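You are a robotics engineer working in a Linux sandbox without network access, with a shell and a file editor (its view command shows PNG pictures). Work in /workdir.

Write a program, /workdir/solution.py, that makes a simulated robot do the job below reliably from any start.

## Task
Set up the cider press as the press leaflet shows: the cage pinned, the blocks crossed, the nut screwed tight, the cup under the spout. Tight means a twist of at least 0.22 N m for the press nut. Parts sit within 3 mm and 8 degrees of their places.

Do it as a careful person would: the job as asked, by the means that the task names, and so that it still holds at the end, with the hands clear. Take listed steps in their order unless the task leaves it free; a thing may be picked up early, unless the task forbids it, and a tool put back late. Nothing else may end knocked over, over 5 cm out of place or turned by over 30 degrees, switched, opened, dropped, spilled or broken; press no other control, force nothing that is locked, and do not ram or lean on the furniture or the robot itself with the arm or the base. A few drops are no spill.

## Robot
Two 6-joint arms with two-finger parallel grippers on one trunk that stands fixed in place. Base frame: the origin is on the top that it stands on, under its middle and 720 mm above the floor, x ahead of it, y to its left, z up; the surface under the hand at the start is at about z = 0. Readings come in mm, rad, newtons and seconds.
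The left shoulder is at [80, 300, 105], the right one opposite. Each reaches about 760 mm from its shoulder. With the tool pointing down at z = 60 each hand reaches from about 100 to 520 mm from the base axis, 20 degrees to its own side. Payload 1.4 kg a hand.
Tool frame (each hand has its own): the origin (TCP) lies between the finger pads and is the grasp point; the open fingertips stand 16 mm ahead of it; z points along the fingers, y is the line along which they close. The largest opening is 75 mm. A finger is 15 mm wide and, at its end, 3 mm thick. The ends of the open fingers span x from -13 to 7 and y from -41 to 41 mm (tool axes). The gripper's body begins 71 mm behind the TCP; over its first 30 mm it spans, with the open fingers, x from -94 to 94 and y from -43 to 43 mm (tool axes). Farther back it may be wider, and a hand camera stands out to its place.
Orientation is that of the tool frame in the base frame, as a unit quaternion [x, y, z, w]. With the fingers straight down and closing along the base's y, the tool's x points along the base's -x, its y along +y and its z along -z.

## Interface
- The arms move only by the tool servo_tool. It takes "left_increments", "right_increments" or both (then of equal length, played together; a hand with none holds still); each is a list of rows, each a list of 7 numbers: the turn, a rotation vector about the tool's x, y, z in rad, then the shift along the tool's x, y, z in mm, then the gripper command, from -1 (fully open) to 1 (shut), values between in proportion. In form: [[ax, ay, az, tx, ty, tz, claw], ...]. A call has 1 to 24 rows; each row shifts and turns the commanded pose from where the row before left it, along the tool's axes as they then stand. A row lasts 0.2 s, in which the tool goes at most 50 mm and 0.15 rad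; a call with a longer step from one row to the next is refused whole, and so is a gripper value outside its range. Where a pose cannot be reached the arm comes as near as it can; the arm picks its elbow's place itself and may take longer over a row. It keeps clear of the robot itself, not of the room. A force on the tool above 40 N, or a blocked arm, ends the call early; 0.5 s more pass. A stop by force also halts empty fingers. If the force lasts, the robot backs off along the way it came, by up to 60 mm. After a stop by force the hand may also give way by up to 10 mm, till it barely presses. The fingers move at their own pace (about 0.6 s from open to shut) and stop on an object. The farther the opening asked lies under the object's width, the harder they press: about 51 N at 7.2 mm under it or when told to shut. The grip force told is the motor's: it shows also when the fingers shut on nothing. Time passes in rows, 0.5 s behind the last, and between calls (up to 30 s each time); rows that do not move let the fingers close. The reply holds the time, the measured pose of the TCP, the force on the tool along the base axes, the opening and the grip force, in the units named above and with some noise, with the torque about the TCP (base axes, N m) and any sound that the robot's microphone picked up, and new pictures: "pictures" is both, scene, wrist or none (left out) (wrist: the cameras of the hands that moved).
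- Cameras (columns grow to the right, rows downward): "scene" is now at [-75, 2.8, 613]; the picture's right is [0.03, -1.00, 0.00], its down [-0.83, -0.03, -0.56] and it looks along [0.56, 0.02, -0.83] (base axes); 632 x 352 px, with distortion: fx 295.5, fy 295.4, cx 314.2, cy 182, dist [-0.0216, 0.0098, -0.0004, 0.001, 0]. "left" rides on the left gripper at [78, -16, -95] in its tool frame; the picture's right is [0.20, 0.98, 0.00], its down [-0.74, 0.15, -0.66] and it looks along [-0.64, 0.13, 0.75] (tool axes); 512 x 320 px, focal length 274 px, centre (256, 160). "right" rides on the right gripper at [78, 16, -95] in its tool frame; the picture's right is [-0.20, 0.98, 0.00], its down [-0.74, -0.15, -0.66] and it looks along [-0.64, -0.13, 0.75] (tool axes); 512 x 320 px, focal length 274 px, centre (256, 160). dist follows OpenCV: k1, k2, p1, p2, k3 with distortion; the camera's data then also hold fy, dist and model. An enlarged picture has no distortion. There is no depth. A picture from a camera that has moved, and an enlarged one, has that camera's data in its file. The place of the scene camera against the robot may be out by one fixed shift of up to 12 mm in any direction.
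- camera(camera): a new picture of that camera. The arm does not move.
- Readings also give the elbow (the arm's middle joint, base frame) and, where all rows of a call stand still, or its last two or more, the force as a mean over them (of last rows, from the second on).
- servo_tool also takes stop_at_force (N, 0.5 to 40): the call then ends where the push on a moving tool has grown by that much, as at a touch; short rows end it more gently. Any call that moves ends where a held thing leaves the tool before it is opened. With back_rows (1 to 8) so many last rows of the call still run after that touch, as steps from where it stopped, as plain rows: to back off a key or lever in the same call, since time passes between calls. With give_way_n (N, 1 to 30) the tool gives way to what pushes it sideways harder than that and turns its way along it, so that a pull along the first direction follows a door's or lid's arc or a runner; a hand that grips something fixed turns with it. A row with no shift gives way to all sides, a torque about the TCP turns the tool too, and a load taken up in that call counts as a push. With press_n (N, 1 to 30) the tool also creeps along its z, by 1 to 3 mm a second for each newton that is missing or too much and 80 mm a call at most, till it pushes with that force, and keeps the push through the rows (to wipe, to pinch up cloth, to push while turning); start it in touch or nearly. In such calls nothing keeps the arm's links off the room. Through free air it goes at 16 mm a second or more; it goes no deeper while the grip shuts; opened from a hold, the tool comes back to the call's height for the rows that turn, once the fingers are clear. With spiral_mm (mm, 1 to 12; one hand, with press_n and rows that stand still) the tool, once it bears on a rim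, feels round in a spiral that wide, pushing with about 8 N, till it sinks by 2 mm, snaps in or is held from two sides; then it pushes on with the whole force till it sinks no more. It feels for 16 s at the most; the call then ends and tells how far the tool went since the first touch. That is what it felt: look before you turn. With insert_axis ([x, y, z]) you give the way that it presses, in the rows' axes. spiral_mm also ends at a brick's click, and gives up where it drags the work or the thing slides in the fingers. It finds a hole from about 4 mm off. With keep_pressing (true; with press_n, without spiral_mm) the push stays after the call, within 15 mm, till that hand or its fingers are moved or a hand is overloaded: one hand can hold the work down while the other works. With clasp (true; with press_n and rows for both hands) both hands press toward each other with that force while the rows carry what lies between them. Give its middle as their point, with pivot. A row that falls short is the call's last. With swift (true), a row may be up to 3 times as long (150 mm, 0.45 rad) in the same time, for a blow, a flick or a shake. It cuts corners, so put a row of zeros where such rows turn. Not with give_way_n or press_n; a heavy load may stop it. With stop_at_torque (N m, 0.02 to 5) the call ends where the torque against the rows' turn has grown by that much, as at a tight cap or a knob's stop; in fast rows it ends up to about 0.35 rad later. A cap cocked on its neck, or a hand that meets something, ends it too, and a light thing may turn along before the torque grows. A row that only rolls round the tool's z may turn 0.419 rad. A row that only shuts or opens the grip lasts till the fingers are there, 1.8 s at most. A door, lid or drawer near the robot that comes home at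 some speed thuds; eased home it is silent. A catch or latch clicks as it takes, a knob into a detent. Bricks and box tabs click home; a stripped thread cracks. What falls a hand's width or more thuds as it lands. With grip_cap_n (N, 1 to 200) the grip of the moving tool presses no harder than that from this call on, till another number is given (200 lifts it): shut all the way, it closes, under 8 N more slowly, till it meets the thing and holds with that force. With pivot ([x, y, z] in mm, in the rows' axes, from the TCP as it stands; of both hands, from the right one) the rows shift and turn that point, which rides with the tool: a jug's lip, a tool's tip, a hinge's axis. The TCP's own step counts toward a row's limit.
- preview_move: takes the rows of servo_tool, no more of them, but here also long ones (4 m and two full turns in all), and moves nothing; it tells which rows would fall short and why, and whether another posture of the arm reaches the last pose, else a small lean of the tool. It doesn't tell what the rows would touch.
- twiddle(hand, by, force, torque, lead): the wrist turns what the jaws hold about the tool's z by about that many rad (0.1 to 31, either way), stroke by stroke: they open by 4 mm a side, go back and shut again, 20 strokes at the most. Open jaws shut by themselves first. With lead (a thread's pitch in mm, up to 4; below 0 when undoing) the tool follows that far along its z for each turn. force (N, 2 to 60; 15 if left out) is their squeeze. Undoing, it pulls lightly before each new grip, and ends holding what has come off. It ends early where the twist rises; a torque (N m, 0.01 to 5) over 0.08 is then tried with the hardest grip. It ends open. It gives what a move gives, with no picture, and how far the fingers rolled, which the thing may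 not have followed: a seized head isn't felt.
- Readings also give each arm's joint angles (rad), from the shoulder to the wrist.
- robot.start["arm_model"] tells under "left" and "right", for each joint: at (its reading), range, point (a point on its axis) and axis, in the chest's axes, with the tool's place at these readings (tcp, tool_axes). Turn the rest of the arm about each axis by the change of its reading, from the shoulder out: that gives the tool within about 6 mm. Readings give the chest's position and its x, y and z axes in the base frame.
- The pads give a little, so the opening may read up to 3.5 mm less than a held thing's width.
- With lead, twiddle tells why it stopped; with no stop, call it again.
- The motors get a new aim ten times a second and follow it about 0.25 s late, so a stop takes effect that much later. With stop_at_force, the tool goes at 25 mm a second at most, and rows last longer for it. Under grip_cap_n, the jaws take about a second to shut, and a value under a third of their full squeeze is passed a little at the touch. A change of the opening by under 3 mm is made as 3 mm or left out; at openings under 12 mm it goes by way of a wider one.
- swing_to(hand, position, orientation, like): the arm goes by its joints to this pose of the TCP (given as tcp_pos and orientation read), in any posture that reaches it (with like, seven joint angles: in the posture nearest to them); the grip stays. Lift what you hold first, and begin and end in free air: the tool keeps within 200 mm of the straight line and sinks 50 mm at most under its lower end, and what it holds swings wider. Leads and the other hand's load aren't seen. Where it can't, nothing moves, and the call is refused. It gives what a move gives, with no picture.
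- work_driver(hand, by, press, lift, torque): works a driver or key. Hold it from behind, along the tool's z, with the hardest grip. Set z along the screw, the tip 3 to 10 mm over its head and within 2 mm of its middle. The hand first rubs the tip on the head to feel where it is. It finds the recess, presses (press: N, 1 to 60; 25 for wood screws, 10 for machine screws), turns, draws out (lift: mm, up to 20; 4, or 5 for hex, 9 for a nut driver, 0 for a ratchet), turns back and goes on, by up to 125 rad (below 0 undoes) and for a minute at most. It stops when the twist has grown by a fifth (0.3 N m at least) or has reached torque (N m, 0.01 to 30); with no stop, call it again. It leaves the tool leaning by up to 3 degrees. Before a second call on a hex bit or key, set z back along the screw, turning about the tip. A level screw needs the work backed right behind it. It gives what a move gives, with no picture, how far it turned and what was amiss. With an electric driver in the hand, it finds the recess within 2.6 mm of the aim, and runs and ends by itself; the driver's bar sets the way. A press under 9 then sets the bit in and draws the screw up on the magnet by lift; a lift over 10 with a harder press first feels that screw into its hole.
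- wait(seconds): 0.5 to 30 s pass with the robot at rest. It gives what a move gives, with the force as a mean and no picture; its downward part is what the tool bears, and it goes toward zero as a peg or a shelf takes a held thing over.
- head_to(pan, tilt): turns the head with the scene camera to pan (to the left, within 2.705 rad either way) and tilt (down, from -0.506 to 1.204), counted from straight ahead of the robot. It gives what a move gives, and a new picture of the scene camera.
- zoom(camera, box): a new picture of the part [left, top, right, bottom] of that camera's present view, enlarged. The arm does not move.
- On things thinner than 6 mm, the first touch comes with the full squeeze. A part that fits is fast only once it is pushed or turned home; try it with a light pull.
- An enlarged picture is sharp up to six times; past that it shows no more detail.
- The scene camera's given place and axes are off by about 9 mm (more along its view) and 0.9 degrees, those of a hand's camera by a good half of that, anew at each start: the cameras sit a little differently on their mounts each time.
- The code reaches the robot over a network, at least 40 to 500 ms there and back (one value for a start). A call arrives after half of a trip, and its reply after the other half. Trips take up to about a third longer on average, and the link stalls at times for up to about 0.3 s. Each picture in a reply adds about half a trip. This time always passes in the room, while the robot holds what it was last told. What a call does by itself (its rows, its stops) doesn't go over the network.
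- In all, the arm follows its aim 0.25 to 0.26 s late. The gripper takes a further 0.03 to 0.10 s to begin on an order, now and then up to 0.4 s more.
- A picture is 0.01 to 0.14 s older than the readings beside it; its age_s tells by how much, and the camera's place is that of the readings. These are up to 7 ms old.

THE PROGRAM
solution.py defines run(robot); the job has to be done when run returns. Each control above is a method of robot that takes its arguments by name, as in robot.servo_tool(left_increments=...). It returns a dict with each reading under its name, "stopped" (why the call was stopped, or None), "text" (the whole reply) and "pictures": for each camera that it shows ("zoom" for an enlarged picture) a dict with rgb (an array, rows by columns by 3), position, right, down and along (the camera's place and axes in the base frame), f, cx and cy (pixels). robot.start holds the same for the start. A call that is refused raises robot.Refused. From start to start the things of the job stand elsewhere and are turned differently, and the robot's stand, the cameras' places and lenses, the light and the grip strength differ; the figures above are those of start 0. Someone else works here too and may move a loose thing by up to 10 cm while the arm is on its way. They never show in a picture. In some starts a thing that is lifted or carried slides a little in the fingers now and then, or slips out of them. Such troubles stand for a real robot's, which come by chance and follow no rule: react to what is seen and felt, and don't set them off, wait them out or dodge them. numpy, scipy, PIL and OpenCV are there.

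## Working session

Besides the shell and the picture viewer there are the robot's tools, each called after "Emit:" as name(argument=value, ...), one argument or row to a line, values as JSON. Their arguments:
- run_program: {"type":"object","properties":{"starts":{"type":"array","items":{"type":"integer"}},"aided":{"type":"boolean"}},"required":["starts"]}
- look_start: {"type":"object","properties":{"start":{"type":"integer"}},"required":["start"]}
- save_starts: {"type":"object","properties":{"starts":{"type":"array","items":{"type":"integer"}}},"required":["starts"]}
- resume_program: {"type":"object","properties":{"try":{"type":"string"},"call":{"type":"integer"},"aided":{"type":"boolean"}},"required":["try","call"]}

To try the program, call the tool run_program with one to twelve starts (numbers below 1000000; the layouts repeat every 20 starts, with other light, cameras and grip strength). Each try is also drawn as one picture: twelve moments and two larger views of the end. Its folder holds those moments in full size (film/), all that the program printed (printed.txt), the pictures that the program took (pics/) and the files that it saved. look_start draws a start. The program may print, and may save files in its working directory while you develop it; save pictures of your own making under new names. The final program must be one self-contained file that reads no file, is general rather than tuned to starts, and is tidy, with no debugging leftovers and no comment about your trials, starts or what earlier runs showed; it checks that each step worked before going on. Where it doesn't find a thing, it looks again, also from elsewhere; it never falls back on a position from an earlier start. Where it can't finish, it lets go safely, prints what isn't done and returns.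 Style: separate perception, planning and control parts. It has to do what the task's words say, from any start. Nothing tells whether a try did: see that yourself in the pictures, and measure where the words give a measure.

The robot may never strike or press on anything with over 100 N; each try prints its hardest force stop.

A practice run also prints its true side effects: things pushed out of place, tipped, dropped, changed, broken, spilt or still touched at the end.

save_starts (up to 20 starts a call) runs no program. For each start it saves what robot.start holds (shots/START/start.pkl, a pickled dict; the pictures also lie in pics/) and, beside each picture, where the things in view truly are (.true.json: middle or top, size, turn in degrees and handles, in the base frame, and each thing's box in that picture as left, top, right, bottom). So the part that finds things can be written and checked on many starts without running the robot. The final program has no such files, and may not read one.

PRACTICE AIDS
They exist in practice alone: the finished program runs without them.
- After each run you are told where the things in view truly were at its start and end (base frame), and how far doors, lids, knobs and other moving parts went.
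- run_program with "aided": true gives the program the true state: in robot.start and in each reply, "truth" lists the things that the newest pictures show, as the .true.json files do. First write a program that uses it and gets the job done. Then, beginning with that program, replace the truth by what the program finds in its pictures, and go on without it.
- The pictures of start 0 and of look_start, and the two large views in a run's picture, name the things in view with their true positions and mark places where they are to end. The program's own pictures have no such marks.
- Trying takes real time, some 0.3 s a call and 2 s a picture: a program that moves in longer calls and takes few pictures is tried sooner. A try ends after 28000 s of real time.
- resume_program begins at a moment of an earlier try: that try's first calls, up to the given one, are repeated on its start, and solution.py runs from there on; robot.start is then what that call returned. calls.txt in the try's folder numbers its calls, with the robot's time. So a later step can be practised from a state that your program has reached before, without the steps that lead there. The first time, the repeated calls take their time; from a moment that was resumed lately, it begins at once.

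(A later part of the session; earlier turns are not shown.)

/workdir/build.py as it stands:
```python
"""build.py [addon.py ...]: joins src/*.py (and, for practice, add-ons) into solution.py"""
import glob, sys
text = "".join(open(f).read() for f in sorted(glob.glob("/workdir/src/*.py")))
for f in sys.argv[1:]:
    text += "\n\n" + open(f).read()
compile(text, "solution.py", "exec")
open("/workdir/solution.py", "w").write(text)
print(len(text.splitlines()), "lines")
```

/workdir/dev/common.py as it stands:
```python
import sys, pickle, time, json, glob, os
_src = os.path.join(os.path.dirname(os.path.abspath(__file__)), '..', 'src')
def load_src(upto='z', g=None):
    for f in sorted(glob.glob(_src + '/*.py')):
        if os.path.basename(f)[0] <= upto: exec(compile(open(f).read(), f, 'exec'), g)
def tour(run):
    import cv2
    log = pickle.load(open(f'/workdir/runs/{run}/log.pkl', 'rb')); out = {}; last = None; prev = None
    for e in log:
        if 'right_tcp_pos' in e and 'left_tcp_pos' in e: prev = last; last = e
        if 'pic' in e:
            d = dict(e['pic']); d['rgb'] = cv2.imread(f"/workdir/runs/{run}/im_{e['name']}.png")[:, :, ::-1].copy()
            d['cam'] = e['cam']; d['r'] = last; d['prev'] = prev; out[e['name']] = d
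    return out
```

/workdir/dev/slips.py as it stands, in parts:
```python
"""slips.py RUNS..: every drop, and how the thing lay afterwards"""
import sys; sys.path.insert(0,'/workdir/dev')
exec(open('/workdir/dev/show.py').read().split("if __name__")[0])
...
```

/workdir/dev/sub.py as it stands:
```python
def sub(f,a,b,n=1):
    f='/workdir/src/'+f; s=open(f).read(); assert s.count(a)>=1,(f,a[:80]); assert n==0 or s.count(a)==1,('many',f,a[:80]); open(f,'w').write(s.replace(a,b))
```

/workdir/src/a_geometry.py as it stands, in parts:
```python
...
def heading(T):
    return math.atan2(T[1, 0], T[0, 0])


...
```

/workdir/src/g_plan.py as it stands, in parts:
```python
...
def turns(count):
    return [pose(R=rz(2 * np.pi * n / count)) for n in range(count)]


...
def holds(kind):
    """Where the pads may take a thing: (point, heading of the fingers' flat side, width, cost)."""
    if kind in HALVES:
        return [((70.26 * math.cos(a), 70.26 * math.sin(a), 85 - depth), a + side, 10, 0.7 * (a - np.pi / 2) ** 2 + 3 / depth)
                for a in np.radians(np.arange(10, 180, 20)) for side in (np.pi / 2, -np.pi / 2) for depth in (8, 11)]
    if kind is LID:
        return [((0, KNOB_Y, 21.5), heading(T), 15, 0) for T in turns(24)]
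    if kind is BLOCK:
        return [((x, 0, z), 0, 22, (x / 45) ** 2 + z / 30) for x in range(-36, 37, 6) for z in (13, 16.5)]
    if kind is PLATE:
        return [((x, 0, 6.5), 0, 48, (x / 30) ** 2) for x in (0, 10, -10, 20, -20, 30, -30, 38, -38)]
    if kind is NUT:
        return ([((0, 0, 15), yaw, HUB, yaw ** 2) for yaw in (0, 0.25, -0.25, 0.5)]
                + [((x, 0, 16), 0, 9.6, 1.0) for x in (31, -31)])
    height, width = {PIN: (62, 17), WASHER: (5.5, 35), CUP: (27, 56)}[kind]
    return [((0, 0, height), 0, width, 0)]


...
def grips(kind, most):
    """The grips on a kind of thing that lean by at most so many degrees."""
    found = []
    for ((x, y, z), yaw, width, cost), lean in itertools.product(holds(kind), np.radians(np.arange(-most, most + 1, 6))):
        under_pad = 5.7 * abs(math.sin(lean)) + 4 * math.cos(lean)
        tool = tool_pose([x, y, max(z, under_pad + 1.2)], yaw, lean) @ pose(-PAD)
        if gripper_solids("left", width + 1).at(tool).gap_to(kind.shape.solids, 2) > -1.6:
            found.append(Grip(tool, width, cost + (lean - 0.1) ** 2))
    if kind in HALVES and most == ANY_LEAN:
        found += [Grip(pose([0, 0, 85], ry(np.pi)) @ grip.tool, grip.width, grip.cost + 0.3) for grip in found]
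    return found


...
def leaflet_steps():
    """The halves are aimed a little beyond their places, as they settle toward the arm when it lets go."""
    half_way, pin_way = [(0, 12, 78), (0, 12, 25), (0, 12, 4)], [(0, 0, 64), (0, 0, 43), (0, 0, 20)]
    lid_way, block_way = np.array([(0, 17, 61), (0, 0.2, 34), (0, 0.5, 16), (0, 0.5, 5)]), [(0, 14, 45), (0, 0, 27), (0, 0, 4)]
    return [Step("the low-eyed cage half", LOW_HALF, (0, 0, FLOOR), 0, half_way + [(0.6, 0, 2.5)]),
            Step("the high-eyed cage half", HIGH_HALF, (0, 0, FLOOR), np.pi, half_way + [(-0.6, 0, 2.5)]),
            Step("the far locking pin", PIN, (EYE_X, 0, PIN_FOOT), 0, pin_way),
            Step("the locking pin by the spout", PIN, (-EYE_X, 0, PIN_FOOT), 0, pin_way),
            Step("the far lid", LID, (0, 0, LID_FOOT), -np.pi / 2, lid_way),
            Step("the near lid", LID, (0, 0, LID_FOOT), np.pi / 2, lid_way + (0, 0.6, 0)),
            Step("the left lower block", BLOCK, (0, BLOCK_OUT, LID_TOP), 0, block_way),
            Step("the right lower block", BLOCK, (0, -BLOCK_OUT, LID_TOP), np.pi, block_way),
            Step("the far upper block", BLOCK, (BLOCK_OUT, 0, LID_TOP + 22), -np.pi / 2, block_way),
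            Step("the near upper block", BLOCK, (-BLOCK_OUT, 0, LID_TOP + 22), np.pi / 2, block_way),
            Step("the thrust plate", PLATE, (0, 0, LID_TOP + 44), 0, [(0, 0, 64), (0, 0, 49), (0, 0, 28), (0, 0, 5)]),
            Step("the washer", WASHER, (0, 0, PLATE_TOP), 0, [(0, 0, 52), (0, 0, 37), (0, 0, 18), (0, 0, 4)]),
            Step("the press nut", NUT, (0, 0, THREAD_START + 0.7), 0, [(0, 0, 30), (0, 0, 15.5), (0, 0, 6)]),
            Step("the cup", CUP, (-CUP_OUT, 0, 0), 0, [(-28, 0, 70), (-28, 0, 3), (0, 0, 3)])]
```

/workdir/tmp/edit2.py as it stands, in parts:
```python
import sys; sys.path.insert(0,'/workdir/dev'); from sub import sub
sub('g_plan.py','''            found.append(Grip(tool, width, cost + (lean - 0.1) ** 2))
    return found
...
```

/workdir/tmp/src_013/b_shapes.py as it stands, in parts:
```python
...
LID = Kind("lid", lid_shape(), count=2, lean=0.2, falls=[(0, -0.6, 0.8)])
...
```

```bash
cd /workdir/dev; export OMP_NUM_THREADS=1 OPENBLAS_NUM_THREADS=1; python3 - <<'E'
import sys; sys.path.insert(0,'/workdir/dev')
from sub import sub
sub('g_plan.py',"heading(T), 15, 0) for T in turns(24)]","heading(T), 15, 0) for T in turns(48)]")
sub('g_plan.py','''    found = []
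    for ((x, y, z), yaw, width, cost), lean in itertools.product(holds(kind), np.radians(np.arange(-most, most + 1, 6))):
''','''    found, leans = [], np.radians(np.arange(-most, most + 1, 3 if kind is LID else 6))
    for ((x, y, z), yaw, width, cost), lean in itertools.product(holds(kind), leans):
''')
sub('g_plan.py',"[(0, 17, 61), (0, 0.2, 34)","[(0, 17, 58), (0, 0.2, 34)")
E
for s in 44 51 57 59; do python3 show.py 013_start$s | grep -v "^$" | awk '{n=gsub(/>take/,">take"); if (n>1 || /!/ || /adjust/ || /screw/ || /drag/ || /make_room.*take/) print}' | cut -c1-330; echo; done; cat slips.py | head -20; cat jumps.py
```

```text
71>do high-eyed cage half 71>take high-eyed half left 2.5 via 81>lower  93>take high-eyed half right 0.6 104>lower 
291>do left lower block 291>take block right 3.5 via 301>lower  313>take block right 1.4 323>lower 
350>do right lower block 350>take block right 3.5 via 363>lower  376>take block right 1.4 384>lower 
452>do near upper block 452>take block right 3.2 via 465>lower  482>take block left 1.1 492>lower 
623>do press nut 623>take nut right 0.3 625!take nut is not where it was 625>recover 
669>do press nut 669>screw press nut nut 670>stir nut 683>stir nut 694>stroke nut 707>stroke nut 721>stroke nut 735>stroke nut 749>stroke nut

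61>do high-eyed cage half 61>take high-eyed half left 2.4 66!take high-eyed half is not where it was 66>recover 
517>do press nut 517>screw press nut nut 518>stir nut 532>stir nut 542>stroke nut 555>stroke nut 569>stroke nut 582>stroke nut 597>stroke nut

23>do low-eyed cage half 23>take low-eyed half left 2.8 via 34>lower  47>take low-eyed half right 0.7 59>lower 
90>do high-eyed cage half 90>take high-eyed half left 2.5 via 98>lower  99!lower high-eyed half slipped out of fingers 99>recover 
110>do high-eyed cage half 110>take high-eyed half left 2.5 via 118>lower  130>take high-eyed half right 0.6 139>lower 
271>do near lid 271>take lid right 2.2 via 279>lower  294>take lid right 0.5 304>lower 
329>do left lower block 329>take block right 3.5 via 339>lower  350>take block right 1.4 361>lower 
385>do right lower block 385>take block right 3.5 via 395>lower  408>take block right 1.4 419>lower 
477>do near upper block 477>take block right 3.3 via 482!take block is not where it was 482>recover 
492>do near upper block 492>take block right 3.2 via 503>lower  517>take block left 1.1 527>lower 
655>do press nut 655>screw press nut nut 656>stir nut 669>stir nut 679>stroke nut 691>stroke nut 706>stroke nut 719>stroke nut 734>stroke nut 748>stroke nut

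75>do high-eyed cage half 75>take high-eyed half left 2.4 via 84>lower  100>take high-eyed half right 0.5 110>lower 
243>do near lid 243>take lid right 2.1 248!take lid is not where it was 248>recover 
403>do near upper block 403>take block right 3.3 via 412>lower  427>take block left 1.2 440>lower 
587>do press nut 587>screw press nut nut 588>stir nut 600>stir nut 612>stroke nut 624>stroke nut 638>stroke nut 651>stroke nut 664>stroke nut 678>stroke nut 705>stroke nut
769>do cup 769>adjust cup cup 769>take cup right 0.2 779>lower  794>leave 

"""slips.py RUNS..: every drop, and how the thing lay afterwards"""
import sys; sys.path.insert(0,'/workdir/dev')
exec(open('/workdir/dev/show.py').read().split("if __name__")[0])
for run in sys.argv[1:]:
    try: LOG,EV=load(run)
    except Exception as e: print(run,'no log'); continue
    lifts=[e for e in EV if e['tag']=='op' and e['op']=='attach']
    out=[]
    for i,(n,kw,r) in enumerate(LOG):
        if r.get('stopped') and 'left the tool' in r['stopped']:
            e=[e for e in lifts if e['call']<i]
            if not e: continue
            e=e[-1]; nm,T=e['after'][e['args'][0]['thing']][:2]; c=apply(T,CENTRE[nm])
            later=[t for _,_,rr in LOG[i+1:i+14] for t in rr.get('truth',[]) if t['name']==NAME[nm] and rr.get('pictures')]
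            last=later[-TRUE[NAME[nm]].count:]
            out.append('%d(lift at %d) %s from %s -> %s'%(i,e['call'],nm,v(c),[(v(t['centre']),int(t['tilt'])) for t in last if norm(np.array(t['centre'])-c)<170 or len(last)==1]))
    print(run,len(lifts),'lifts;','\n      '.join(out))
"""jumps.py RUNS..: things that truly moved by more than 8 mm while not held, and slips"""
import sys; sys.path.insert(0,'/workdir/dev')
exec(open('/workdir/dev/show.py').read().split("if __name__")[0])
for run in sys.argv[1:]:
    LOG,EV=load(run); last={}; out=[]; held=[]; h=None
    marks={e['call']:e for e in EV if e['tag']=='op' and e['op'] in('attach','detach')}
    for i,(n,kw,r) in enumerate(LOG):
        if r.get('text') and any(w in r['text'] for w in('left the tool','thud','crack')): out.append('%d:%s'%(i,[l for l in r['text'].split('\n') if any(w in l for w in('left the tool','thud','crack'))][0][:70]))
        if i in marks and marks[i]['op']=='attach': nm=NAME[marks[i]['after'][marks[i]['args'][0]['thing']][0]]; h=nm
        if h: last.pop(h,None)
        if i in marks and marks[i]['op']=='detach': h=None
        now={}
        for t in r.get('truth',[]) if r.get('pictures') else []: now.setdefault(t['name'],[]).append(np.array(t['centre']))
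        for nm,cs in now.items():
            if nm==h or nm not in TRUE: continue
            old=last.setdefault(nm,[])
            for c in cs:
                d=[norm(c-o) for o in old]
                if d and min(d)<8: old[int(np.argmin(d))]=c
                elif len(old)>=TRUE[nm].count: k=max(range(len(old)),key=lambda k:min(norm(old[k]-x) for x in cs)-1e-3*d[k]); out.append('%d:%s %s>%s'%(i,nm[-6:],v(old[k]),v(c))); old[k]=c
                else: old.append(c)
    print(run,'; '.join(out))
```

```bash
cd /workdir/dev; export OMP_NUM_THREADS=1 OPENBLAS_NUM_THREADS=1; python3 jumps.py 013_start44 013_start51 013_start55 013_start56 013_start57 013_start59 | cut -c1-700; python3 leaps.py 013_start44 013_start51 013_start55 013_start56 013_start57 013_start59 | cut -c1-300 | head -30; (python3 fake.py 16 15 > /tmp/f1.txt 2>&1) & (python3 fake.py 4 11 > /tmp/f2.txt 2>&1); wait; grep -v Trouble /tmp/f1.txt /tmp/f2.txt | cut -c1-300
```

```text
013_start44 625:ss nut (454 -471 23)>(441 -394 23)
013_start51 63:e half (365 307 53)>(363 344 53); 65:e half (363 344 53)>(362 361 53)
013_start55 385:on lid (384 -480 26)>(329 -474 26); 695: plate (543 -165 6)>(500 -80 6)
013_start56 334: block (338 -294 21)>(307 -340 21)
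013_start57 99:stopped in row 3 (left hand): the held thing left the tool; the comman; 481: block (275 -335 21)>(226 -356 21)
013_start59 247:on lid (262 -489 26)>(234 -477 26)
013_start44
   
013_start51
   
013_start55
   295r lid d9 a11 err 4>5 tilt 2>8/9 z26
013_start56
   
013_start57
   98l high d24 a11 err 29>15 tilt 0>10/10 z58
013_start59
   
/tmp/f1.txt:The press is set up.
/tmp/f1.txt:16 clock 807 calls 274 pics 266 cpu 20 vl vl vr vr bloc:r5.0 stir r0.45 stir r0.45 r60 l95 r86 l95 r86 l95 r86 cup:l2.5
/tmp/f1.txt:Not done: the near lid, the left lower block, the right lower block, the far upper block, the near upper block, the thrust plate, the washer, the press nut, the cup.
/tmp/f1.txt:15 clock 280 calls 97 pics 109 cpu 6 vl vl vr vr bloc:r3.4 via high:l2.5 via
/tmp/f2.txt:The press is set up.
/tmp/f2.txt:4 clock 858 calls 305 pics 298 cpu 27 vl vl vr vr high:l2.5 via bloc:r3.5 via bloc:r3.5 via bloc:r2.7 wash:l2.8 stir r0.45 stir r0.45 r69 l60 r103 l60 r103 l60 r103 r43
/tmp/f2.txt:The press is set up.
/tmp/f2.txt:11 clock 786 calls 271 pics 266 cpu 22 vl vl vr vr bloc:r3.8 stir r0.45 stir r0.45 r60 l95 r86 l95 r86 l95 r86
```

```bash
cd /workdir; python3 build.py dev/rec.py; rm -rf tmp/src_014; cp -r src tmp/src_014
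```

```text
2968 lines
```

Emit:
run_program(
  starts=[56,47,49,53,63,68,41,45,46,50,58,60],
  aided=true,
)

```text
start 56: the program ran to its end; ended at 1310 s after 852 calls; force stops 0; side effects: none; picture: runs/014_start56/film.png
truly, at the start (base frame, mm): low-eyed cage half middle [290.0, 464.0, 53.0], turned 85.0 degrees; high-eyed cage half middle [346.0, 319.0, 53.0], turned -89.0 degrees; locking pin middle [233.0, 221.0, 45.0], turned -89.0 degrees; half-moon lid middle [274.0, -428.0, 26.0], turned -97.0 degrees; locking pin middle [287.0, 222.0, 45.0], turned -89.0 degrees; half-moon lid middle [368.0, -440.0, 26.0], turned -97.0 degrees; pressing block middle [257.0, -259.0, 21.0], turned -139.0 degrees; pressing block middle [170.0, -382.0, 11.0], turned 86.0 degrees; pressing block middle [338.0, -294.0, 21.0], turned -97.0 degrees; pressing block middle [390.0, -300.0, 21.0], turned -97.0 degrees; thrust plate middle [456.0, -242.0, 16.0], turned -12.0 degrees; thrust washer middle [137.0, 121.0, 5.0], turned -97.0 degrees; tasting cup middle [530.0, 232.0, 19.0], turned 64.0 degrees; press nut middle [447.0, -443.0, 23.0], turned -97.0 degrees; cage board middle [325.0, 332.0, 22.0], turned -89.0 degrees; block board middle [339.0, -380.0, 9.0], turned -97.0 degrees
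truly, at the end (base frame, mm): low-eyed cage half middle [292.0, -72.0, 93.0], turned -90.0 degrees; high-eyed cage half middle [292.0, -138.0, 93.0], turned -90.0 degrees; locking pin middle [378.0, -105.0, 120.0], turned -147.0 degrees; half-moon lid middle [323.0, -105.0, 123.0], turned -90.0 degrees; locking pin middle [206.0, -105.0, 120.0], turned -150.0 degrees; half-moon lid middle [260.0, -105.0, 123.0], turned 90.0 degrees; pressing block middle [323.0, -104.0, 153.0], turned -88.0 degrees; pressing block middle [259.0, -107.0, 153.0], turned 91.0 degrees; pressing block middle [290.0, -137.0, 131.0], turned 179.0 degrees; pressing block middle [290.0, -74.0, 131.0], turned -180.0 degrees; thrust plate middle [292.0, -106.0, 170.0], turned -87.0 degrees; thrust washer middle [291.0, -106.0, 181.0], turned -170.0 degrees; tasting cup middle [153.0, -104.0, 19.0], turned 77.0 degrees; press nut middle [292.0, -105.0, 199.0], turned 3.0 degrees; cider press middle [280.0, -105.0, 104.0], turned -90.0 degrees; press leaflet middle [595.0, -390.0, 133.0], turned -90.0 degrees
Trouble: the arm was stopped on its way.
Trouble: the arm was stopped on its way.
Trouble: the arm was stopped on its way.
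Trouble: the arm was stopped on its way.
Trouble: the block does not show before the fingers.
The press is set up.

start 47: the program ran to its end; ended at 1011 s after 739 calls; force stops 0; side effects: none; picture: runs/014_start47/film.png
truly, at the start (base frame, mm): low-eyed cage half middle [310.0, 436.0, 49.0], turned -50.0 degrees; high-eyed cage half middle [364.0, 254.0, 53.0], turned -85.0 degrees; locking pin middle [257.0, 149.0, 45.0], turned -85.0 degrees; half-moon lid middle [297.0, -462.0, 26.0], turned -90.0 degrees; locking pin middle [312.0, 153.0, 45.0], turned -85.0 degrees; half-moon lid middle [392.0, -462.0, 26.0], turned -90.0 degrees; pressing block middle [127.0, -427.0, 11.0], turned -134.0 degrees; pressing block middle [209.0, -304.0, 20.0], turned -28.0 degrees; pressing block middle [345.0, -321.0, 21.0], turned -90.0 degrees; pressing block middle [397.0, -321.0, 21.0], turned -90.0 degrees; thrust plate middle [543.0, -104.0, 6.0], turned -79.0 degrees; thrust washer middle [270.0, -10.0, 5.0], turned 45.0 degrees; tasting cup middle [451.0, 7.0, 19.0], turned -98.0 degrees; press nut middle [471.0, -456.0, 23.0], turned -90.0 degrees; cage board middle [343.0, 266.0, 22.0], turned -85.0 degrees; block board middle [356.0, -406.0, 9.0], turned -90.0 degrees
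truly, at the end (base frame, mm): low-eyed cage half middle [293.0, -122.0, 93.0], turned -90.0 degrees; high-eyed cage half middle [293.0, -189.0, 93.0], turned -90.0 degrees; locking pin middle [380.0, -156.0, 120.0], turned -131.0 degrees; half-moon lid middle [260.0, -155.0, 124.0], turned 91.0 degrees; locking pin middle [207.0, -155.0, 120.0], turned -110.0 degrees; half-moon lid middle [324.0, -156.0, 123.0], turned -90.0 degrees; pressing block middle [291.0, -123.0, 131.0], turned -1.0 degrees; pressing block middle [324.0, -155.0, 153.0], turned -90.0 degrees; pressing block middle [261.0, -154.0, 153.0], turned -91.0 degrees; pressing block middle [290.0, -187.0, 131.0], turned 0.0 degrees; thrust plate middle [293.0, -155.0, 170.0], turned -90.0 degrees; thrust washer middle [292.0, -155.0, 181.0], turned 147.0 degrees; tasting cup middle [153.0, -154.0, 19.0], turned -117.0 degrees; press nut middle [292.0, -155.0, 199.0], turned -12.0 degrees; cider press middle [280.0, -155.0, 104.0], turned -90.0 degrees; cage board middle [343.0, 266.0, 22.0], turned -85.0 degrees
Trouble: the lid is not where it was.
The press is set up.

start 49: the program ran to its end; ended at 1162 s after 722 calls; force stops 0; side effects: none; picture: runs/014_start49/film.png
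truly, at the start (base frame, mm): low-eyed cage half middle [387.0, 423.0, 49.0], turned -123.0 degrees; high-eyed cage half middle [371.0, 259.0, 53.0], turned -91.0 degrees; locking pin middle [254.0, 165.0, 45.0], turned -91.0 degrees; half-moon lid middle [194.0, -464.0, 23.0], turned -114.0 degrees; locking pin middle [309.0, 164.0, 45.0], turned -91.0 degrees; half-moon lid middle [392.0, -462.0, 26.0], turned -90.0 degrees; pressing block middle [199.0, -331.0, 17.0], turned -69.0 degrees; pressing block middle [293.0, -321.0, 21.0], turned -90.0 degrees; pressing block middle [345.0, -321.0, 21.0], turned -90.0 degrees; pressing block middle [397.0, -321.0, 21.0], turned -90.0 degrees; thrust plate middle [466.0, -321.0, 23.0], turned 0.0 degrees; thrust washer middle [518.0, 26.0, 5.0], turned -1.0 degrees; tasting cup middle [489.0, -129.0, 19.0], turned -131.0 degrees; press nut middle [471.0, -456.0, 23.0], turned -90.0 degrees; cage board middle [352.0, 273.0, 22.0], turned -91.0 degrees; block board middle [356.0, -406.0, 9.0], turned -90.0 degrees
truly, at the end (base frame, mm): low-eyed cage half middle [293.0, -122.0, 93.0], turned -90.0 degrees; high-eyed cage half middle [292.0, -189.0, 93.0], turned -90.0 degrees; locking pin middle [379.0, -155.0, 120.0], turned -149.0 degrees; half-moon lid middle [260.0, -155.0, 124.0], turned 90.0 degrees; locking pin middle [206.0, -155.0, 120.0], turned -119.0 degrees; half-moon lid middle [324.0, -155.0, 123.0], turned -90.0 degrees; pressing block middle [291.0, -123.0, 131.0], turned 0.0 degrees; pressing block middle [260.0, -156.0, 153.0], turned -90.0 degrees; pressing block middle [323.0, -154.0, 153.0], turned -90.0 degrees; pressing block middle [292.0, -186.0, 131.0], turned 1.0 degrees; thrust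 plate middle [293.0, -154.0, 170.0], turned 90.0 degrees; thrust washer middle [293.0, -154.0, 181.0], turned -24.0 degrees; tasting cup middle [152.0, -155.0, 19.0], turned -129.0 degrees; press nut middle [292.0, -155.0, 199.0], turned -31.0 degrees; cider press middle [280.0, -155.0, 104.0], turned -90.0 degrees; cage board middle [352.0, 273.0, 22.0], turned -91.0 degrees
Trouble: the high-eyed half is not where it was.
The press is set up.

start 53: the program ran to its end; ended at 977 s after 823 calls; force stops 0; side effects: none; picture: runs/014_start53/film.png
truly, at the start (base frame, mm): low-eyed cage half middle [371.0, 456.0, 48.0], turned -60.0 degrees; high-eyed cage half middle [340.0, 253.0, 53.0], turned -94.0 degrees; locking pin middle [219.0, 164.0, 45.0], turned -94.0 degrees; half-moon lid middle [220.0, -453.0, 26.0], turned -143.0 degrees; locking pin middle [274.0, 160.0, 45.0], turned -94.0 degrees; half-moon lid middle [373.0, -471.0, 26.0], turned -90.0 degrees; pressing block middle [222.0, -330.0, 21.0], turned -90.0 degrees; pressing block middle [274.0, -330.0, 21.0], turned -90.0 degrees; pressing block middle [326.0, -330.0, 21.0], turned -90.0 degrees; pressing block middle [378.0, -330.0, 21.0], turned -90.0 degrees; thrust plate middle [527.0, -152.0, 6.0], turned 48.0 degrees; thrust washer middle [443.0, 126.0, 13.0], turned -167.0 degrees; tasting cup middle [521.0, 212.0, 19.0], turned -151.0 degrees; press nut middle [451.0, -466.0, 23.0], turned -90.0 degrees; cage board middle [321.0, 268.0, 22.0], turned -94.0 degrees; block board middle [336.0, -415.0, 9.0], turned -90.0 degrees
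truly, at the end (base frame, mm): low-eyed cage half middle [292.0, -121.0, 93.0], turned -90.0 degrees; high-eyed cage half middle [292.0, -187.0, 93.0], turned -90.0 degrees; locking pin middle [379.0, -154.0, 120.0], turned -153.0 degrees; half-moon lid middle [324.0, -155.0, 123.0], turned -90.0 degrees; locking pin middle [206.0, -154.0, 120.0], turned -120.0 degrees; half-moon lid middle [259.0, -154.0, 123.0], turned 90.0 degrees; pressing block middle [292.0, -187.0, 131.0], turned 179.0 degrees; pressing block middle [323.0, -155.0, 153.0], turned -89.0 degrees; pressing block middle [259.0, -156.0, 153.0], turned -89.0 degrees; pressing block middle [291.0, -124.0, 131.0], turned -1.0 degrees; thrust plate middle [292.0, -156.0, 170.0], turned 91.0 degrees; thrust washer middle [291.0, -155.0, 181.0], turned 113.0 degrees; tasting cup middle [153.0, -155.0, 19.0], turned -154.0 degrees; press nut middle [292.0, -155.0, 199.0], turned -2.0 degrees; cider press middle [280.0, -155.0, 104.0], turned -90.0 degrees; cage board middle [321.0, 268.0, 22.0], turned -94.0 degrees
Trouble: the plate slipped out of the fingers.
The press is set up.

start 63: the program ran to its end; ended at 1960 s after 950 calls; force stops 0; side effects: none; picture: runs/014_start63/film.png
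truly, at the start (base frame, mm): low-eyed cage half middle [275.0, 393.0, 53.0], turned -69.0 degrees; high-eyed cage half middle [365.0, 257.0, 53.0], turned -90.0 degrees; locking pin middle [250.0, 160.0, 45.0], turned -90.0 degrees; half-moon lid middle [283.0, -475.0, 26.0], turned -90.0 degrees; locking pin middle [305.0, 160.0, 45.0], turned -90.0 degrees; half-moon lid middle [378.0, -476.0, 26.0], turned -90.0 degrees; pressing block middle [227.0, -334.0, 21.0], turned -90.0 degrees; pressing block middle [441.0, -415.0, 21.0], turned -83.0 degrees; pressing block middle [331.0, -335.0, 21.0], turned -90.0 degrees; pressing block middle [383.0, -335.0, 21.0], turned -90.0 degrees; thrust plate middle [462.0, -167.0, 6.0], turned -90.0 degrees; thrust washer middle [259.0, -6.0, 5.0], turned -48.0 degrees; tasting cup middle [513.0, 109.0, 19.0], turned 5.0 degrees; press nut middle [170.0, -445.0, 13.0], turned -126.0 degrees; cage board middle [345.0, 270.0, 22.0], turned -90.0 degrees; block board middle [342.0, -420.0, 9.0], turned -90.0 degrees
truly, at the end (base frame, mm): low-eyed cage half middle [292.0, -122.0, 93.0], turned -90.0 degrees; high-eyed cage half middle [292.0, -189.0, 93.0], turned -90.0 degrees; locking pin middle [378.0, -155.0, 120.0], turned -121.0 degrees; half-moon lid middle [260.0, -155.0, 123.0], turned 90.0 degrees; locking pin middle [206.0, -155.0, 120.0], turned -133.0 degrees; half-moon lid middle [323.0, -155.0, 123.0], turned -90.0 degrees; pressing block middle [260.0, -155.0, 153.0], turned -89.0 degrees; pressing block middle [290.0, -124.0, 131.0], turned -1.0 degrees; pressing block middle [324.0, -156.0, 153.0], turned -90.0 degrees; pressing block middle [291.0, -188.0, 131.0], turned -1.0 degrees; thrust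 plate middle [292.0, -155.0, 170.0], turned -90.0 degrees; thrust washer middle [291.0, -155.0, 181.0], turned -18.0 degrees; tasting cup middle [513.0, 109.0, 19.0], turned 5.0 degrees; press nut middle [302.0, -424.0, 26.0], turned 13.0 degrees; cider press middle [280.0, -155.0, 104.0], turned -90.0 degrees; cage board middle [345.0, 270.0, 22.0], turned -90.0 degrees
Trouble: the lid is not where it was.
Trouble: the nut slipped out of the fingers.
Trouble: no nut is found within reach.
Trouble: no nut is found within reach.
Trouble: no nut is found within reach.
Trouble: no nut is found within reach.
Trouble: no nut is found within reach.
Trouble: no nut is found within reach.
Not done: the press nut, the cup.

start 68: the program ran to its end; ended at 1170 s after 781 calls; force stops 0; side effects: press washer is still touched; picture: runs/014_start68/film.png
truly, at the start (base frame, mm): low-eyed cage half middle [589.0, 38.0, 43.0], turned 130.0 degrees; high-eyed cage half middle [329.0, 260.0, 53.0], turned -89.0 degrees; locking pin middle [215.0, 162.0, 45.0], turned -89.0 degrees; half-moon lid middle [222.0, -512.0, 26.0], turned 85.0 degrees; locking pin middle [270.0, 163.0, 45.0], turned -89.0 degrees; half-moon lid middle [371.0, -487.0, 26.0], turned -90.0 degrees; pressing block middle [271.0, -346.0, 21.0], turned -90.0 degrees; pressing block middle [323.0, -346.0, 21.0], turned -90.0 degrees; pressing block middle [375.0, -346.0, 21.0], turned -90.0 degrees; thrust plate middle [444.0, -346.0, 23.0], turned 0.0 degrees; thrust washer middle [180.0, 272.0, 14.0], turned -155.0 degrees; tasting cup middle [154.0, 112.0, 19.0], turned 125.0 degrees; press nut middle [449.0, -480.0, 23.0], turned -90.0 degrees; cage board middle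 [308.0, 273.0, 22.0], turned -89.0 degrees; cider press middle [280.0, -155.0, 104.0], turned -90.0 degrees; block board middle [334.0, -431.0, 9.0], turned -90.0 degrees
truly, at the end (base frame, mm): low-eyed cage half middle [292.0, -122.0, 93.0], turned -90.0 degrees; high-eyed cage half middle [292.0, -189.0, 93.0], turned -90.0 degrees; locking pin middle [379.0, -155.0, 120.0], turned -138.0 degrees; half-moon lid middle [260.0, -155.0, 123.0], turned 90.0 degrees; locking pin middle [206.0, -155.0, 120.0], turned -123.0 degrees; half-moon lid middle [325.0, -155.0, 123.0], turned -90.0 degrees; pressing block middle [292.0, -123.0, 131.0], turned -1.0 degrees; pressing block middle [292.0, -187.0, 131.0], turned 0.0 degrees; pressing block middle [323.0, -155.0, 153.0], turned -90.0 degrees; pressing block middle [259.0, -155.0, 153.0], turned 90.0 degrees; thrust plate middle [293.0, -155.0, 170.0], turned 90.0 degrees; thrust washer middle [359.0, 344.0, 401.0], turned -59.0 degrees; tasting cup middle [154.0, 112.0, 19.0], turned 125.0 degrees; press nut middle [453.0, -476.0, 23.0], turned -88.0 degrees; cider press middle [280.0, -155.0, 104.0], turned -90.0 degrees; cage board middle [310.0, 273.0, 22.0], turned -89.0 degrees
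Trouble: there is no room for the fingers at the washer.
Trouble: the washer did not follow the finger.
Trouble: the washer is not where it was.
Trouble: the washer is not where it was.
Trouble: no washer is found within reach.
Trouble: the washer is not where it was.
Trouble: the washer cannot be put down as it is held.
Not done: the washer, the press nut, the cup.

start 41: the program ran to its end; ended at 1022 s after 802 calls; force stops 0; side effects: none; picture: runs/014_start41/film.png
truly, at the start (base frame, mm): low-eyed cage half middle [314.0, 427.0, 52.0], turned -64.0 degrees; high-eyed cage half middle [355.0, 259.0, 53.0], turned -88.0 degrees; locking pin middle [244.0, 159.0, 45.0], turned -88.0 degrees; half-moon lid middle [286.0, -493.0, 26.0], turned -87.0 degrees; locking pin middle [299.0, 161.0, 45.0], turned -88.0 degrees; half-moon lid middle [381.0, -488.0, 26.0], turned -87.0 degrees; pressing block middle [176.0, -449.0, 17.0], turned -141.0 degrees; pressing block middle [274.0, -352.0, 21.0], turned -87.0 degrees; pressing block middle [326.0, -349.0, 21.0], turned -87.0 degrees; pressing block middle [378.0, -346.0, 21.0], turned -87.0 degrees; thrust plate middle [447.0, -343.0, 23.0], turned 3.0 degrees; thrust washer middle [161.0, 85.0, 5.0], turned -124.0 degrees; tasting cup middle [430.0, 134.0, 29.0], turned -21.0 degrees; press nut middle [549.0, -174.0, 13.0], turned 91.0 degrees; cage board middle [335.0, 272.0, 22.0], turned -88.0 degrees; cider press middle [280.0, -155.0, 104.0], turned -90.0 degrees
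truly, at the end (base frame, mm): low-eyed cage half middle [293.0, -123.0, 93.0], turned -90.0 degrees; high-eyed cage half middle [294.0, -189.0, 93.0], turned -90.0 degrees; locking pin middle [380.0, -156.0, 120.0], turned -147.0 degrees; half-moon lid middle [260.0, -156.0, 124.0], turned 90.0 degrees; locking pin middle [207.0, -156.0, 120.0], turned -132.0 degrees; half-moon lid middle [325.0, -156.0, 123.0], turned -90.0 degrees; pressing block middle [324.0, -156.0, 153.0], turned 90.0 degrees; pressing block middle [260.0, -154.0, 153.0], turned -90.0 degrees; pressing block middle [293.0, -188.0, 131.0], turned 1.0 degrees; pressing block middle [291.0, -124.0, 131.0], turned 0.0 degrees; thrust plate middle [293.0, -156.0, 170.0], turned 90.0 degrees; thrust washer middle [292.0, -155.0, 181.0], turned -129.0 degrees; tasting cup middle [153.0, -155.0, 19.0], turned -7.0 degrees; press nut middle [292.0, -155.0, 199.0], turned 168.0 degrees; cider press middle [280.0, -155.0, 104.0], turned -90.0 degrees; cage board middle [335.0, 272.0, 22.0], turned -88.0 degrees
Trouble: the low-eyed half slipped out of the fingers.
Trouble: the washer slipped out of the fingers.
The press is set up.

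start 45: the program ran to its end; ended at 1318 s after 904 calls; force stops 0; side effects: none; picture: runs/014_start45/film.png
truly, at the start (base frame, mm): low-eyed cage half middle [327.0, 444.0, 50.0], turned 124.0 degrees; high-eyed cage half middle [372.0, 255.0, 53.0], turned -92.0 degrees; locking pin middle [254.0, 162.0, 45.0], turned -92.0 degrees; half-moon lid middle [208.0, -451.0, 24.0], turned 178.0 degrees; locking pin middle [309.0, 160.0, 45.0], turned -92.0 degrees; half-moon lid middle [392.0, -462.0, 26.0], turned -90.0 degrees; pressing block middle [405.0, -582.0, 11.0], turned -173.0 degrees; pressing block middle [237.0, -302.0, 21.0], turned 173.0 degrees; pressing block middle [345.0, -321.0, 21.0], turned -90.0 degrees; pressing block middle [397.0, -321.0, 21.0], turned -90.0 degrees; thrust plate middle [466.0, -321.0, 23.0], turned 0.0 degrees; thrust washer middle [179.0, 271.0, 5.0], turned 107.0 degrees; tasting cup middle [554.0, 108.0, 19.0], turned 111.0 degrees; press nut middle [491.0, -164.0, 13.0], turned -74.0 degrees; cage board middle [352.0, 269.0, 22.0], turned -92.0 degrees; block board middle [356.0, -406.0, 9.0], turned -90.0 degrees
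truly, at the end (base frame, mm): low-eyed cage half middle [293.0, -122.0, 93.0], turned -90.0 degrees; high-eyed cage half middle [293.0, -189.0, 93.0], turned -90.0 degrees; locking pin middle [380.0, -156.0, 120.0], turned -150.0 degrees; half-moon lid middle [325.0, -156.0, 124.0], turned -90.0 degrees; locking pin middle [207.0, -156.0, 120.0], turned -135.0 degrees; half-moon lid middle [260.0, -156.0, 123.0], turned 90.0 degrees; pressing block middle [261.0, -154.0, 153.0], turned -89.0 degrees; pressing block middle [293.0, -123.0, 131.0], turned 179.0 degrees; pressing block middle [324.0, -156.0, 153.0], turned -90.0 degrees; pressing block middle [292.0, -188.0, 131.0], turned 0.0 degrees; thrust plate middle [292.0, -155.0, 170.0], turned 91.0 degrees; thrust washer middle [293.0, -154.0, 181.0], turned 38.0 degrees; tasting cup middle [151.0, -156.0, 19.0], turned 114.0 degrees; press nut middle [292.0, -155.0, 199.0], turned -11.0 degrees; cider press middle [280.0, -155.0, 104.0], turned -90.0 degrees; cage board middle [352.0, 269.0, 22.0], turned -92.0 degrees
Trouble: the washer slipped out of the fingers.
The press is set up.

start 46: the program ran to its end; ended at 1076 s after 742 calls; force stops 0; side effects: none; picture: runs/014_start46/film.png
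truly, at the start (base frame, mm): low-eyed cage half middle [345.0, 411.0, 53.0], turned -99.0 degrees; high-eyed cage half middle [327.0, 295.0, 53.0], turned -99.0 degrees; locking pin middle [198.0, 218.0, 45.0], turned -99.0 degrees; half-moon lid middle [204.0, -490.0, 26.0], turned -27.0 degrees; locking pin middle [252.0, 210.0, 45.0], turned -99.0 degrees; half-moon lid middle [345.0, -462.0, 26.0], turned 33.0 degrees; pressing block middle [201.0, -326.0, 20.0], turned 138.0 degrees; pressing block middle [287.0, -303.0, 21.0], turned -92.0 degrees; pressing block middle [339.0, -304.0, 21.0], turned -92.0 degrees; pressing block middle [391.0, -306.0, 21.0], turned -92.0 degrees; thrust plate middle [478.0, -78.0, 6.0], turned -178.0 degrees; thrust washer middle [495.0, 89.0, 5.0], turned -152.0 degrees; tasting cup middle [131.0, 170.0, 19.0], turned 155.0 degrees; press nut middle [461.0, -443.0, 23.0], turned -92.0 degrees; cage board middle [309.0, 312.0, 22.0], turned -99.0 degrees; block board middle [348.0, -389.0, 9.0], turned -92.0 degrees
truly, at the end (base frame, mm): low-eyed cage half middle [293.0, -71.0, 93.0], turned -90.0 degrees; high-eyed cage half middle [292.0, -138.0, 93.0], turned -90.0 degrees; locking pin middle [378.0, -105.0, 120.0], turned -162.0 degrees; half-moon lid middle [260.0, -106.0, 124.0], turned 90.0 degrees; locking pin middle [206.0, -104.0, 120.0], turned -177.0 degrees; half-moon lid middle [326.0, -103.0, 123.0], turned -90.0 degrees; pressing block middle [322.0, -104.0, 153.0], turned 92.0 degrees; pressing block middle [260.0, -106.0, 153.0], turned -88.0 degrees; pressing block middle [292.0, -137.0, 131.0], turned 180.0 degrees; pressing block middle [290.0, -74.0, 131.0], turned -180.0 degrees; thrust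 plate middle [292.0, -106.0, 170.0], turned 93.0 degrees; thrust washer middle [291.0, -106.0, 181.0], turned -172.0 degrees; tasting cup middle [151.0, -104.0, 19.0], turned -59.0 degrees; press nut middle [292.0, -105.0, 199.0], turned -9.0 degrees; cider press middle [280.0, -105.0, 104.0], turned -90.0 degrees; cage board middle [309.0, 312.0, 22.0], turned -99.0 degrees
Trouble: there is no free route.
The press is set up.

start 50: the program ran to its end; ended at 1130 s after 830 calls; force stops 0; side effects: none; picture: runs/014_start50/film.png
truly, at the start (base frame, mm): low-eyed cage half middle [329.0, 424.0, 50.0], turned 9.0 degrees; high-eyed cage half middle [365.0, 257.0, 53.0], turned -90.0 degrees; locking pin middle [250.0, 160.0, 45.0], turned -90.0 degrees; half-moon lid middle [189.0, -451.0, 21.0], turned 49.0 degrees; locking pin middle [305.0, 160.0, 45.0], turned -90.0 degrees; half-moon lid middle [392.0, -462.0, 26.0], turned -90.0 degrees; pressing block middle [241.0, -321.0, 21.0], turned -90.0 degrees; pressing block middle [288.0, -332.0, 21.0], turned 86.0 degrees; pressing block middle [345.0, -321.0, 21.0], turned -90.0 degrees; pressing block middle [397.0, -321.0, 21.0], turned -90.0 degrees; thrust plate middle [547.0, -133.0, 6.0], turned -150.0 degrees; thrust washer middle [546.0, 29.0, 5.0], turned -62.0 degrees; tasting cup middle [430.0, 397.0, 29.0], turned 29.0 degrees; press nut middle [471.0, -456.0, 23.0], turned -90.0 degrees; cage board middle [345.0, 270.0, 22.0], turned -90.0 degrees; block board middle [356.0, -406.0, 9.0], turned -90.0 degrees
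truly, at the end (base frame, mm): low-eyed cage half middle [293.0, -123.0, 93.0], turned -90.0 degrees; high-eyed cage half middle [292.0, -190.0, 93.0], turned -90.0 degrees; locking pin middle [379.0, -156.0, 120.0], turned -133.0 degrees; half-moon lid middle [324.0, -155.0, 123.0], turned -90.0 degrees; locking pin middle [206.0, -156.0, 120.0], turned -134.0 degrees; half-moon lid middle [260.0, -156.0, 123.0], turned 90.0 degrees; pressing block middle [324.0, -155.0, 153.0], turned -90.0 degrees; pressing block middle [291.0, -188.0, 131.0], turned 0.0 degrees; pressing block middle [260.0, -155.0, 153.0], turned -90.0 degrees; pressing block middle [290.0, -122.0, 131.0], turned 1.0 degrees; thrust plate middle [292.0, -156.0, 170.0], turned -90.0 degrees; thrust washer middle [291.0, -156.0, 181.0], turned -2.0 degrees; tasting cup middle [151.0, -154.0, 19.0], turned 1.0 degrees; press nut middle [292.0, -155.0, 199.0], turned -13.0 degrees; cider press middle [280.0, -155.0, 104.0], turned -90.0 degrees; cage board middle [345.0, 270.0, 22.0], turned -90.0 degrees
Trouble: the high-eyed half is not where it was.
The press is set up.

start 58: the program ran to its end; ended at 902 s after 715 calls; force stops 0; side effects: none; picture: runs/014_start58/film.png
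truly, at the start (base frame, mm): low-eyed cage half middle [414.0, 409.0, 49.0], turned -47.0 degrees; high-eyed cage half middle [369.0, 254.0, 53.0], turned -94.0 degrees; locking pin middle [247.0, 166.0, 45.0], turned -94.0 degrees; half-moon lid middle [240.0, -506.0, 26.0], turned -13.0 degrees; locking pin middle [302.0, 162.0, 45.0], turned -94.0 degrees; half-moon lid middle [392.0, -462.0, 26.0], turned -90.0 degrees; pressing block middle [187.0, -388.0, 11.0], turned 83.0 degrees; pressing block middle [293.0, -321.0, 21.0], turned -90.0 degrees; pressing block middle [345.0, -321.0, 21.0], turned -90.0 degrees; pressing block middle [397.0, -321.0, 21.0], turned -90.0 degrees; thrust plate middle [466.0, -321.0, 23.0], turned 0.0 degrees; thrust washer middle [586.0, 23.0, 5.0], turned -12.0 degrees; tasting cup middle [465.0, -96.0, 19.0], turned 158.0 degrees; press nut middle [471.0, -456.0, 23.0], turned -90.0 degrees; cage board middle [350.0, 269.0, 22.0], turned -94.0 degrees; block board middle [356.0, -406.0, 9.0], turned -90.0 degrees
truly, at the end (base frame, mm): low-eyed cage half middle [292.0, -123.0, 93.0], turned -91.0 degrees; high-eyed cage half middle [291.0, -190.0, 93.0], turned -91.0 degrees; locking pin middle [378.0, -157.0, 120.0], turned -154.0 degrees; half-moon lid middle [259.0, -155.0, 124.0], turned 90.0 degrees; locking pin middle [206.0, -155.0, 120.0], turned -125.0 degrees; half-moon lid middle [323.0, -155.0, 123.0], turned -90.0 degrees; pressing block middle [292.0, -124.0, 131.0], turned 179.0 degrees; pressing block middle [324.0, -155.0, 153.0], turned -91.0 degrees; pressing block middle [260.0, -155.0, 153.0], turned -90.0 degrees; pressing block middle [292.0, -188.0, 131.0], turned 178.0 degrees; thrust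 plate middle [293.0, -155.0, 170.0], turned 90.0 degrees; thrust washer middle [293.0, -155.0, 181.0], turned -45.0 degrees; tasting cup middle [151.0, -155.0, 19.0], turned 7.0 degrees; press nut middle [292.0, -155.0, 199.0], turned -19.0 degrees; cider press middle [280.0, -155.0, 104.0], turned -90.0 degrees; cage board middle [350.0, 269.0, 22.0], turned -94.0 degrees
Trouble: the nut is not where it was.
The press is set up.

start 60: the program ran to its end; ended at 866 s after 682 calls; force stops 0; side effects: none; picture: runs/014_start60/film.png
truly, at the start (base frame, mm): low-eyed cage half middle [358.0, 504.0, 49.0], turned -34.0 degrees; high-eyed cage half middle [301.0, 314.0, 53.0], turned -89.0 degrees; locking pin middle [188.0, 216.0, 45.0], turned -89.0 degrees; half-moon lid middle [153.0, -481.0, 26.0], turned 26.0 degrees; locking pin middle [243.0, 217.0, 45.0], turned -89.0 degrees; half-moon lid middle [327.0, -427.0, 26.0], turned -88.0 degrees; pressing block middle [409.0, -103.0, 11.0], turned 102.0 degrees; pressing block middle [223.0, -289.0, 21.0], turned -88.0 degrees; pressing block middle [275.0, -288.0, 21.0], turned -88.0 degrees; pressing block middle [327.0, -286.0, 21.0], turned -88.0 degrees; thrust plate middle [396.0, -284.0, 23.0], turned 2.0 degrees; thrust washer middle [133.0, 113.0, 5.0], turned 117.0 degrees; tasting cup middle [504.0, 74.0, 19.0], turned -32.0 degrees; press nut middle [482.0, -119.0, 13.0], turned -110.0 degrees; cage board middle [281.0, 328.0, 22.0], turned -89.0 degrees; press leaflet middle [545.0, -390.0, 133.0], turned -90.0 degrees
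truly, at the end (base frame, mm): low-eyed cage half middle [243.0, -72.0, 93.0], turned -90.0 degrees; high-eyed cage half middle [242.0, -138.0, 93.0], turned -90.0 degrees; locking pin middle [329.0, -106.0, 120.0], turned -136.0 degrees; half-moon lid middle [275.0, -105.0, 123.0], turned -90.0 degrees; locking pin middle [156.0, -104.0, 120.0], turned -164.0 degrees; half-moon lid middle [210.0, -106.0, 123.0], turned 90.0 degrees; pressing block middle [274.0, -106.0, 153.0], turned 91.0 degrees; pressing block middle [242.0, -73.0, 131.0], turned -179.0 degrees; pressing block middle [243.0, -136.0, 131.0], turned -180.0 degrees; pressing block middle [210.0, -106.0, 153.0], turned -91.0 degrees; thrust plate middle [243.0, -105.0, 170.0], turned -90.0 degrees; thrust washer middle [243.0, -105.0, 181.0], turned 41.0 degrees; tasting cup middle [102.0, -107.0, 19.0], turned -152.0 degrees; press nut middle [242.0, -105.0, 199.0], turned -157.0 degrees; press leaflet middle [545.0, -390.0, 133.0], turned -90.0 degrees; cider press middle [230.0, -105.0, 104.0], turned -90.0 degrees
The press is set up.
```

```bash
cd /workdir/dev; export OMP_NUM_THREADS=1 OPENBLAS_NUM_THREADS=1; python3 show.py 014_start68 | tail -12 | cut -c1-300; python3 show.py 014_start63 | tail -10 | cut -c1-300;  python3 show.py 014_start56 | grep '!' | cut -c1-300; python3 show.py 014_start46 | grep '!' | cut -c1-300; python3 slips.py 014_start{53,63,41,45}; python3 jumps.py 014_start{68,56,46,60}| cut -c1-500
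```

```text
385>do left lower block 385>adjust left lower block block 385>take block right 2.3 394>lower 
407>do right lower block 407>take block right 3.3 417>lower 
440>do far upper block 440>take block right 1.3 450>lower 
478>do near upper block 478>take block right 1.7 488>lower 
512>do thrust plate 512>take plate right 0.8 520>lower 
547>do washer 547>look_again washer 547>look_for washer 556>take washer right 4.2 561!take there is no room for fingers at washer 561>recover 
571>do washer 571>look_again washer 571>look_for washer 605>drag washer left 618!drag washer did not follow finger 618>recover  628>look_again washer 628>look_for washer
640>do washer 640>look_again washer 640>look_for washer 662>take washer left 3.6 via 664!take washer is not where it was 664>recover 
674>do washer 674>take washer right 1.7 676!take washer is not where it was 676>recover  686>look_again washer 686>look_for washer
706>do washer 706>look_again washer 706>look_for washer 727!do no washer is found within reach 727>recover 
737>do washer 737>take washer right 1.9 739!take washer is not where it was 739>recover 
749>do washer 749>take washer right 2.5 759>lower  759!lower washer cannot be put down as it is held 759>recover  760>set_down washer 760>lower  781>leave 
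445>do near upper block 445>take block right 3.3 via 456>lower  470>take block left 1.2 485>lower 
520>do thrust plate 520>take plate right 0.6 531>lower 
556>do washer 556>take washer right 1.6 564>lower 
588>do press nut 588>take nut right 0.3 599>lower  600!lower nut slipped out of fingers 600>recover 
611>do press nut 611>look_again nut 611>look_for nut 645!do no nut is found within reach 645>recover  655>look_again nut 655>look_for nut
689>do press nut 689>look_again nut 689>look_for nut 725!do no nut is found within reach 725>recover 
735>do press nut 735>look_again nut 735>look_for nut 769!do no nut is found within reach 769>recover  779>look_again nut 779>look_for nut
814>do press nut 814>look_again nut 814>look_for nut 850!do no nut is found within reach 850>recover 
860>do press nut 860>look_again nut 860>look_for nut 895!do no nut is found within reach 895>recover 
905>do press nut 905>look_again nut 905>look_for nut 940!do no nut is found within reach 940>recover  950>leave 
376>do near upper block 376>take block left 5.1 via 377!take arm was stopped on its way 377>recover 
387>do near upper block 387>take block left 5.1 via 388!take arm was stopped on its way 388>recover  398>look_again block 398>look_for block
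433>do near upper block 433>take block left 5.4 via 434!take arm was stopped on its way 434>recover 
444>do near upper block 444>take block left 5.5 via 445!take arm was stopped on its way 445>recover  455>look_again block 455>look_for block
483>do near upper block 483>look_again block 483>look_for block 511>take block right 4.2 516!take block does not show before fingers 516>recover 
651>do cup 651>look_again cup 651>look_for cup 661>take cup right 1.7 672>lower  672!lower there is no free route 672>recover  673>set_down cup 673>lower 
014_start53 19 lifts; 538(lift at 535) plate from (529 -140 4) -> [('(512 -143 6)', 0)]
014_start63 17 lifts; 600(lift at 597) nut from (172 -450 15) -> [('(302 -424 26)', 90)]
014_start41 21 lifts; 34(lift at 33) low-eyed half from (318 432 52) -> [('(320 439 49)', 8)]
      576(lift at 573) washer from (164 87 8) -> [('(274 4 5)', 0)]
014_start45 22 lifts; 638(lift at 635) washer from (300 50 5) -> [('(328 12 5)', 0)]
014_start68 617:washer (180 272 14)>(228 194 67); 621:washer (228 194 67)>(364 316 398); 659:washer (364 317 399)>(197 230 46); 662:washer (197 230 46)>(132 163 77); 664:washer (132 163 77)>(173 256 77); 667:washer (173 256 77)>(361 344 398); 703:washer (361 344 399)>(217 219 45); 706:washer (217 219 45)>(126 216 77); 708:washer (126 216 77)>(366 345 394); 724:washer (366 345 395)>(216 219 44); 727:washer (216 219 44)>(125 216 79); 730:washer (125 216 79)>(359 344 399); 759:ss nut (449 -480 23)>
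014_start56 
014_start46 111:ng cup (131 170 19)>(79 131 19)
014_start60 
```

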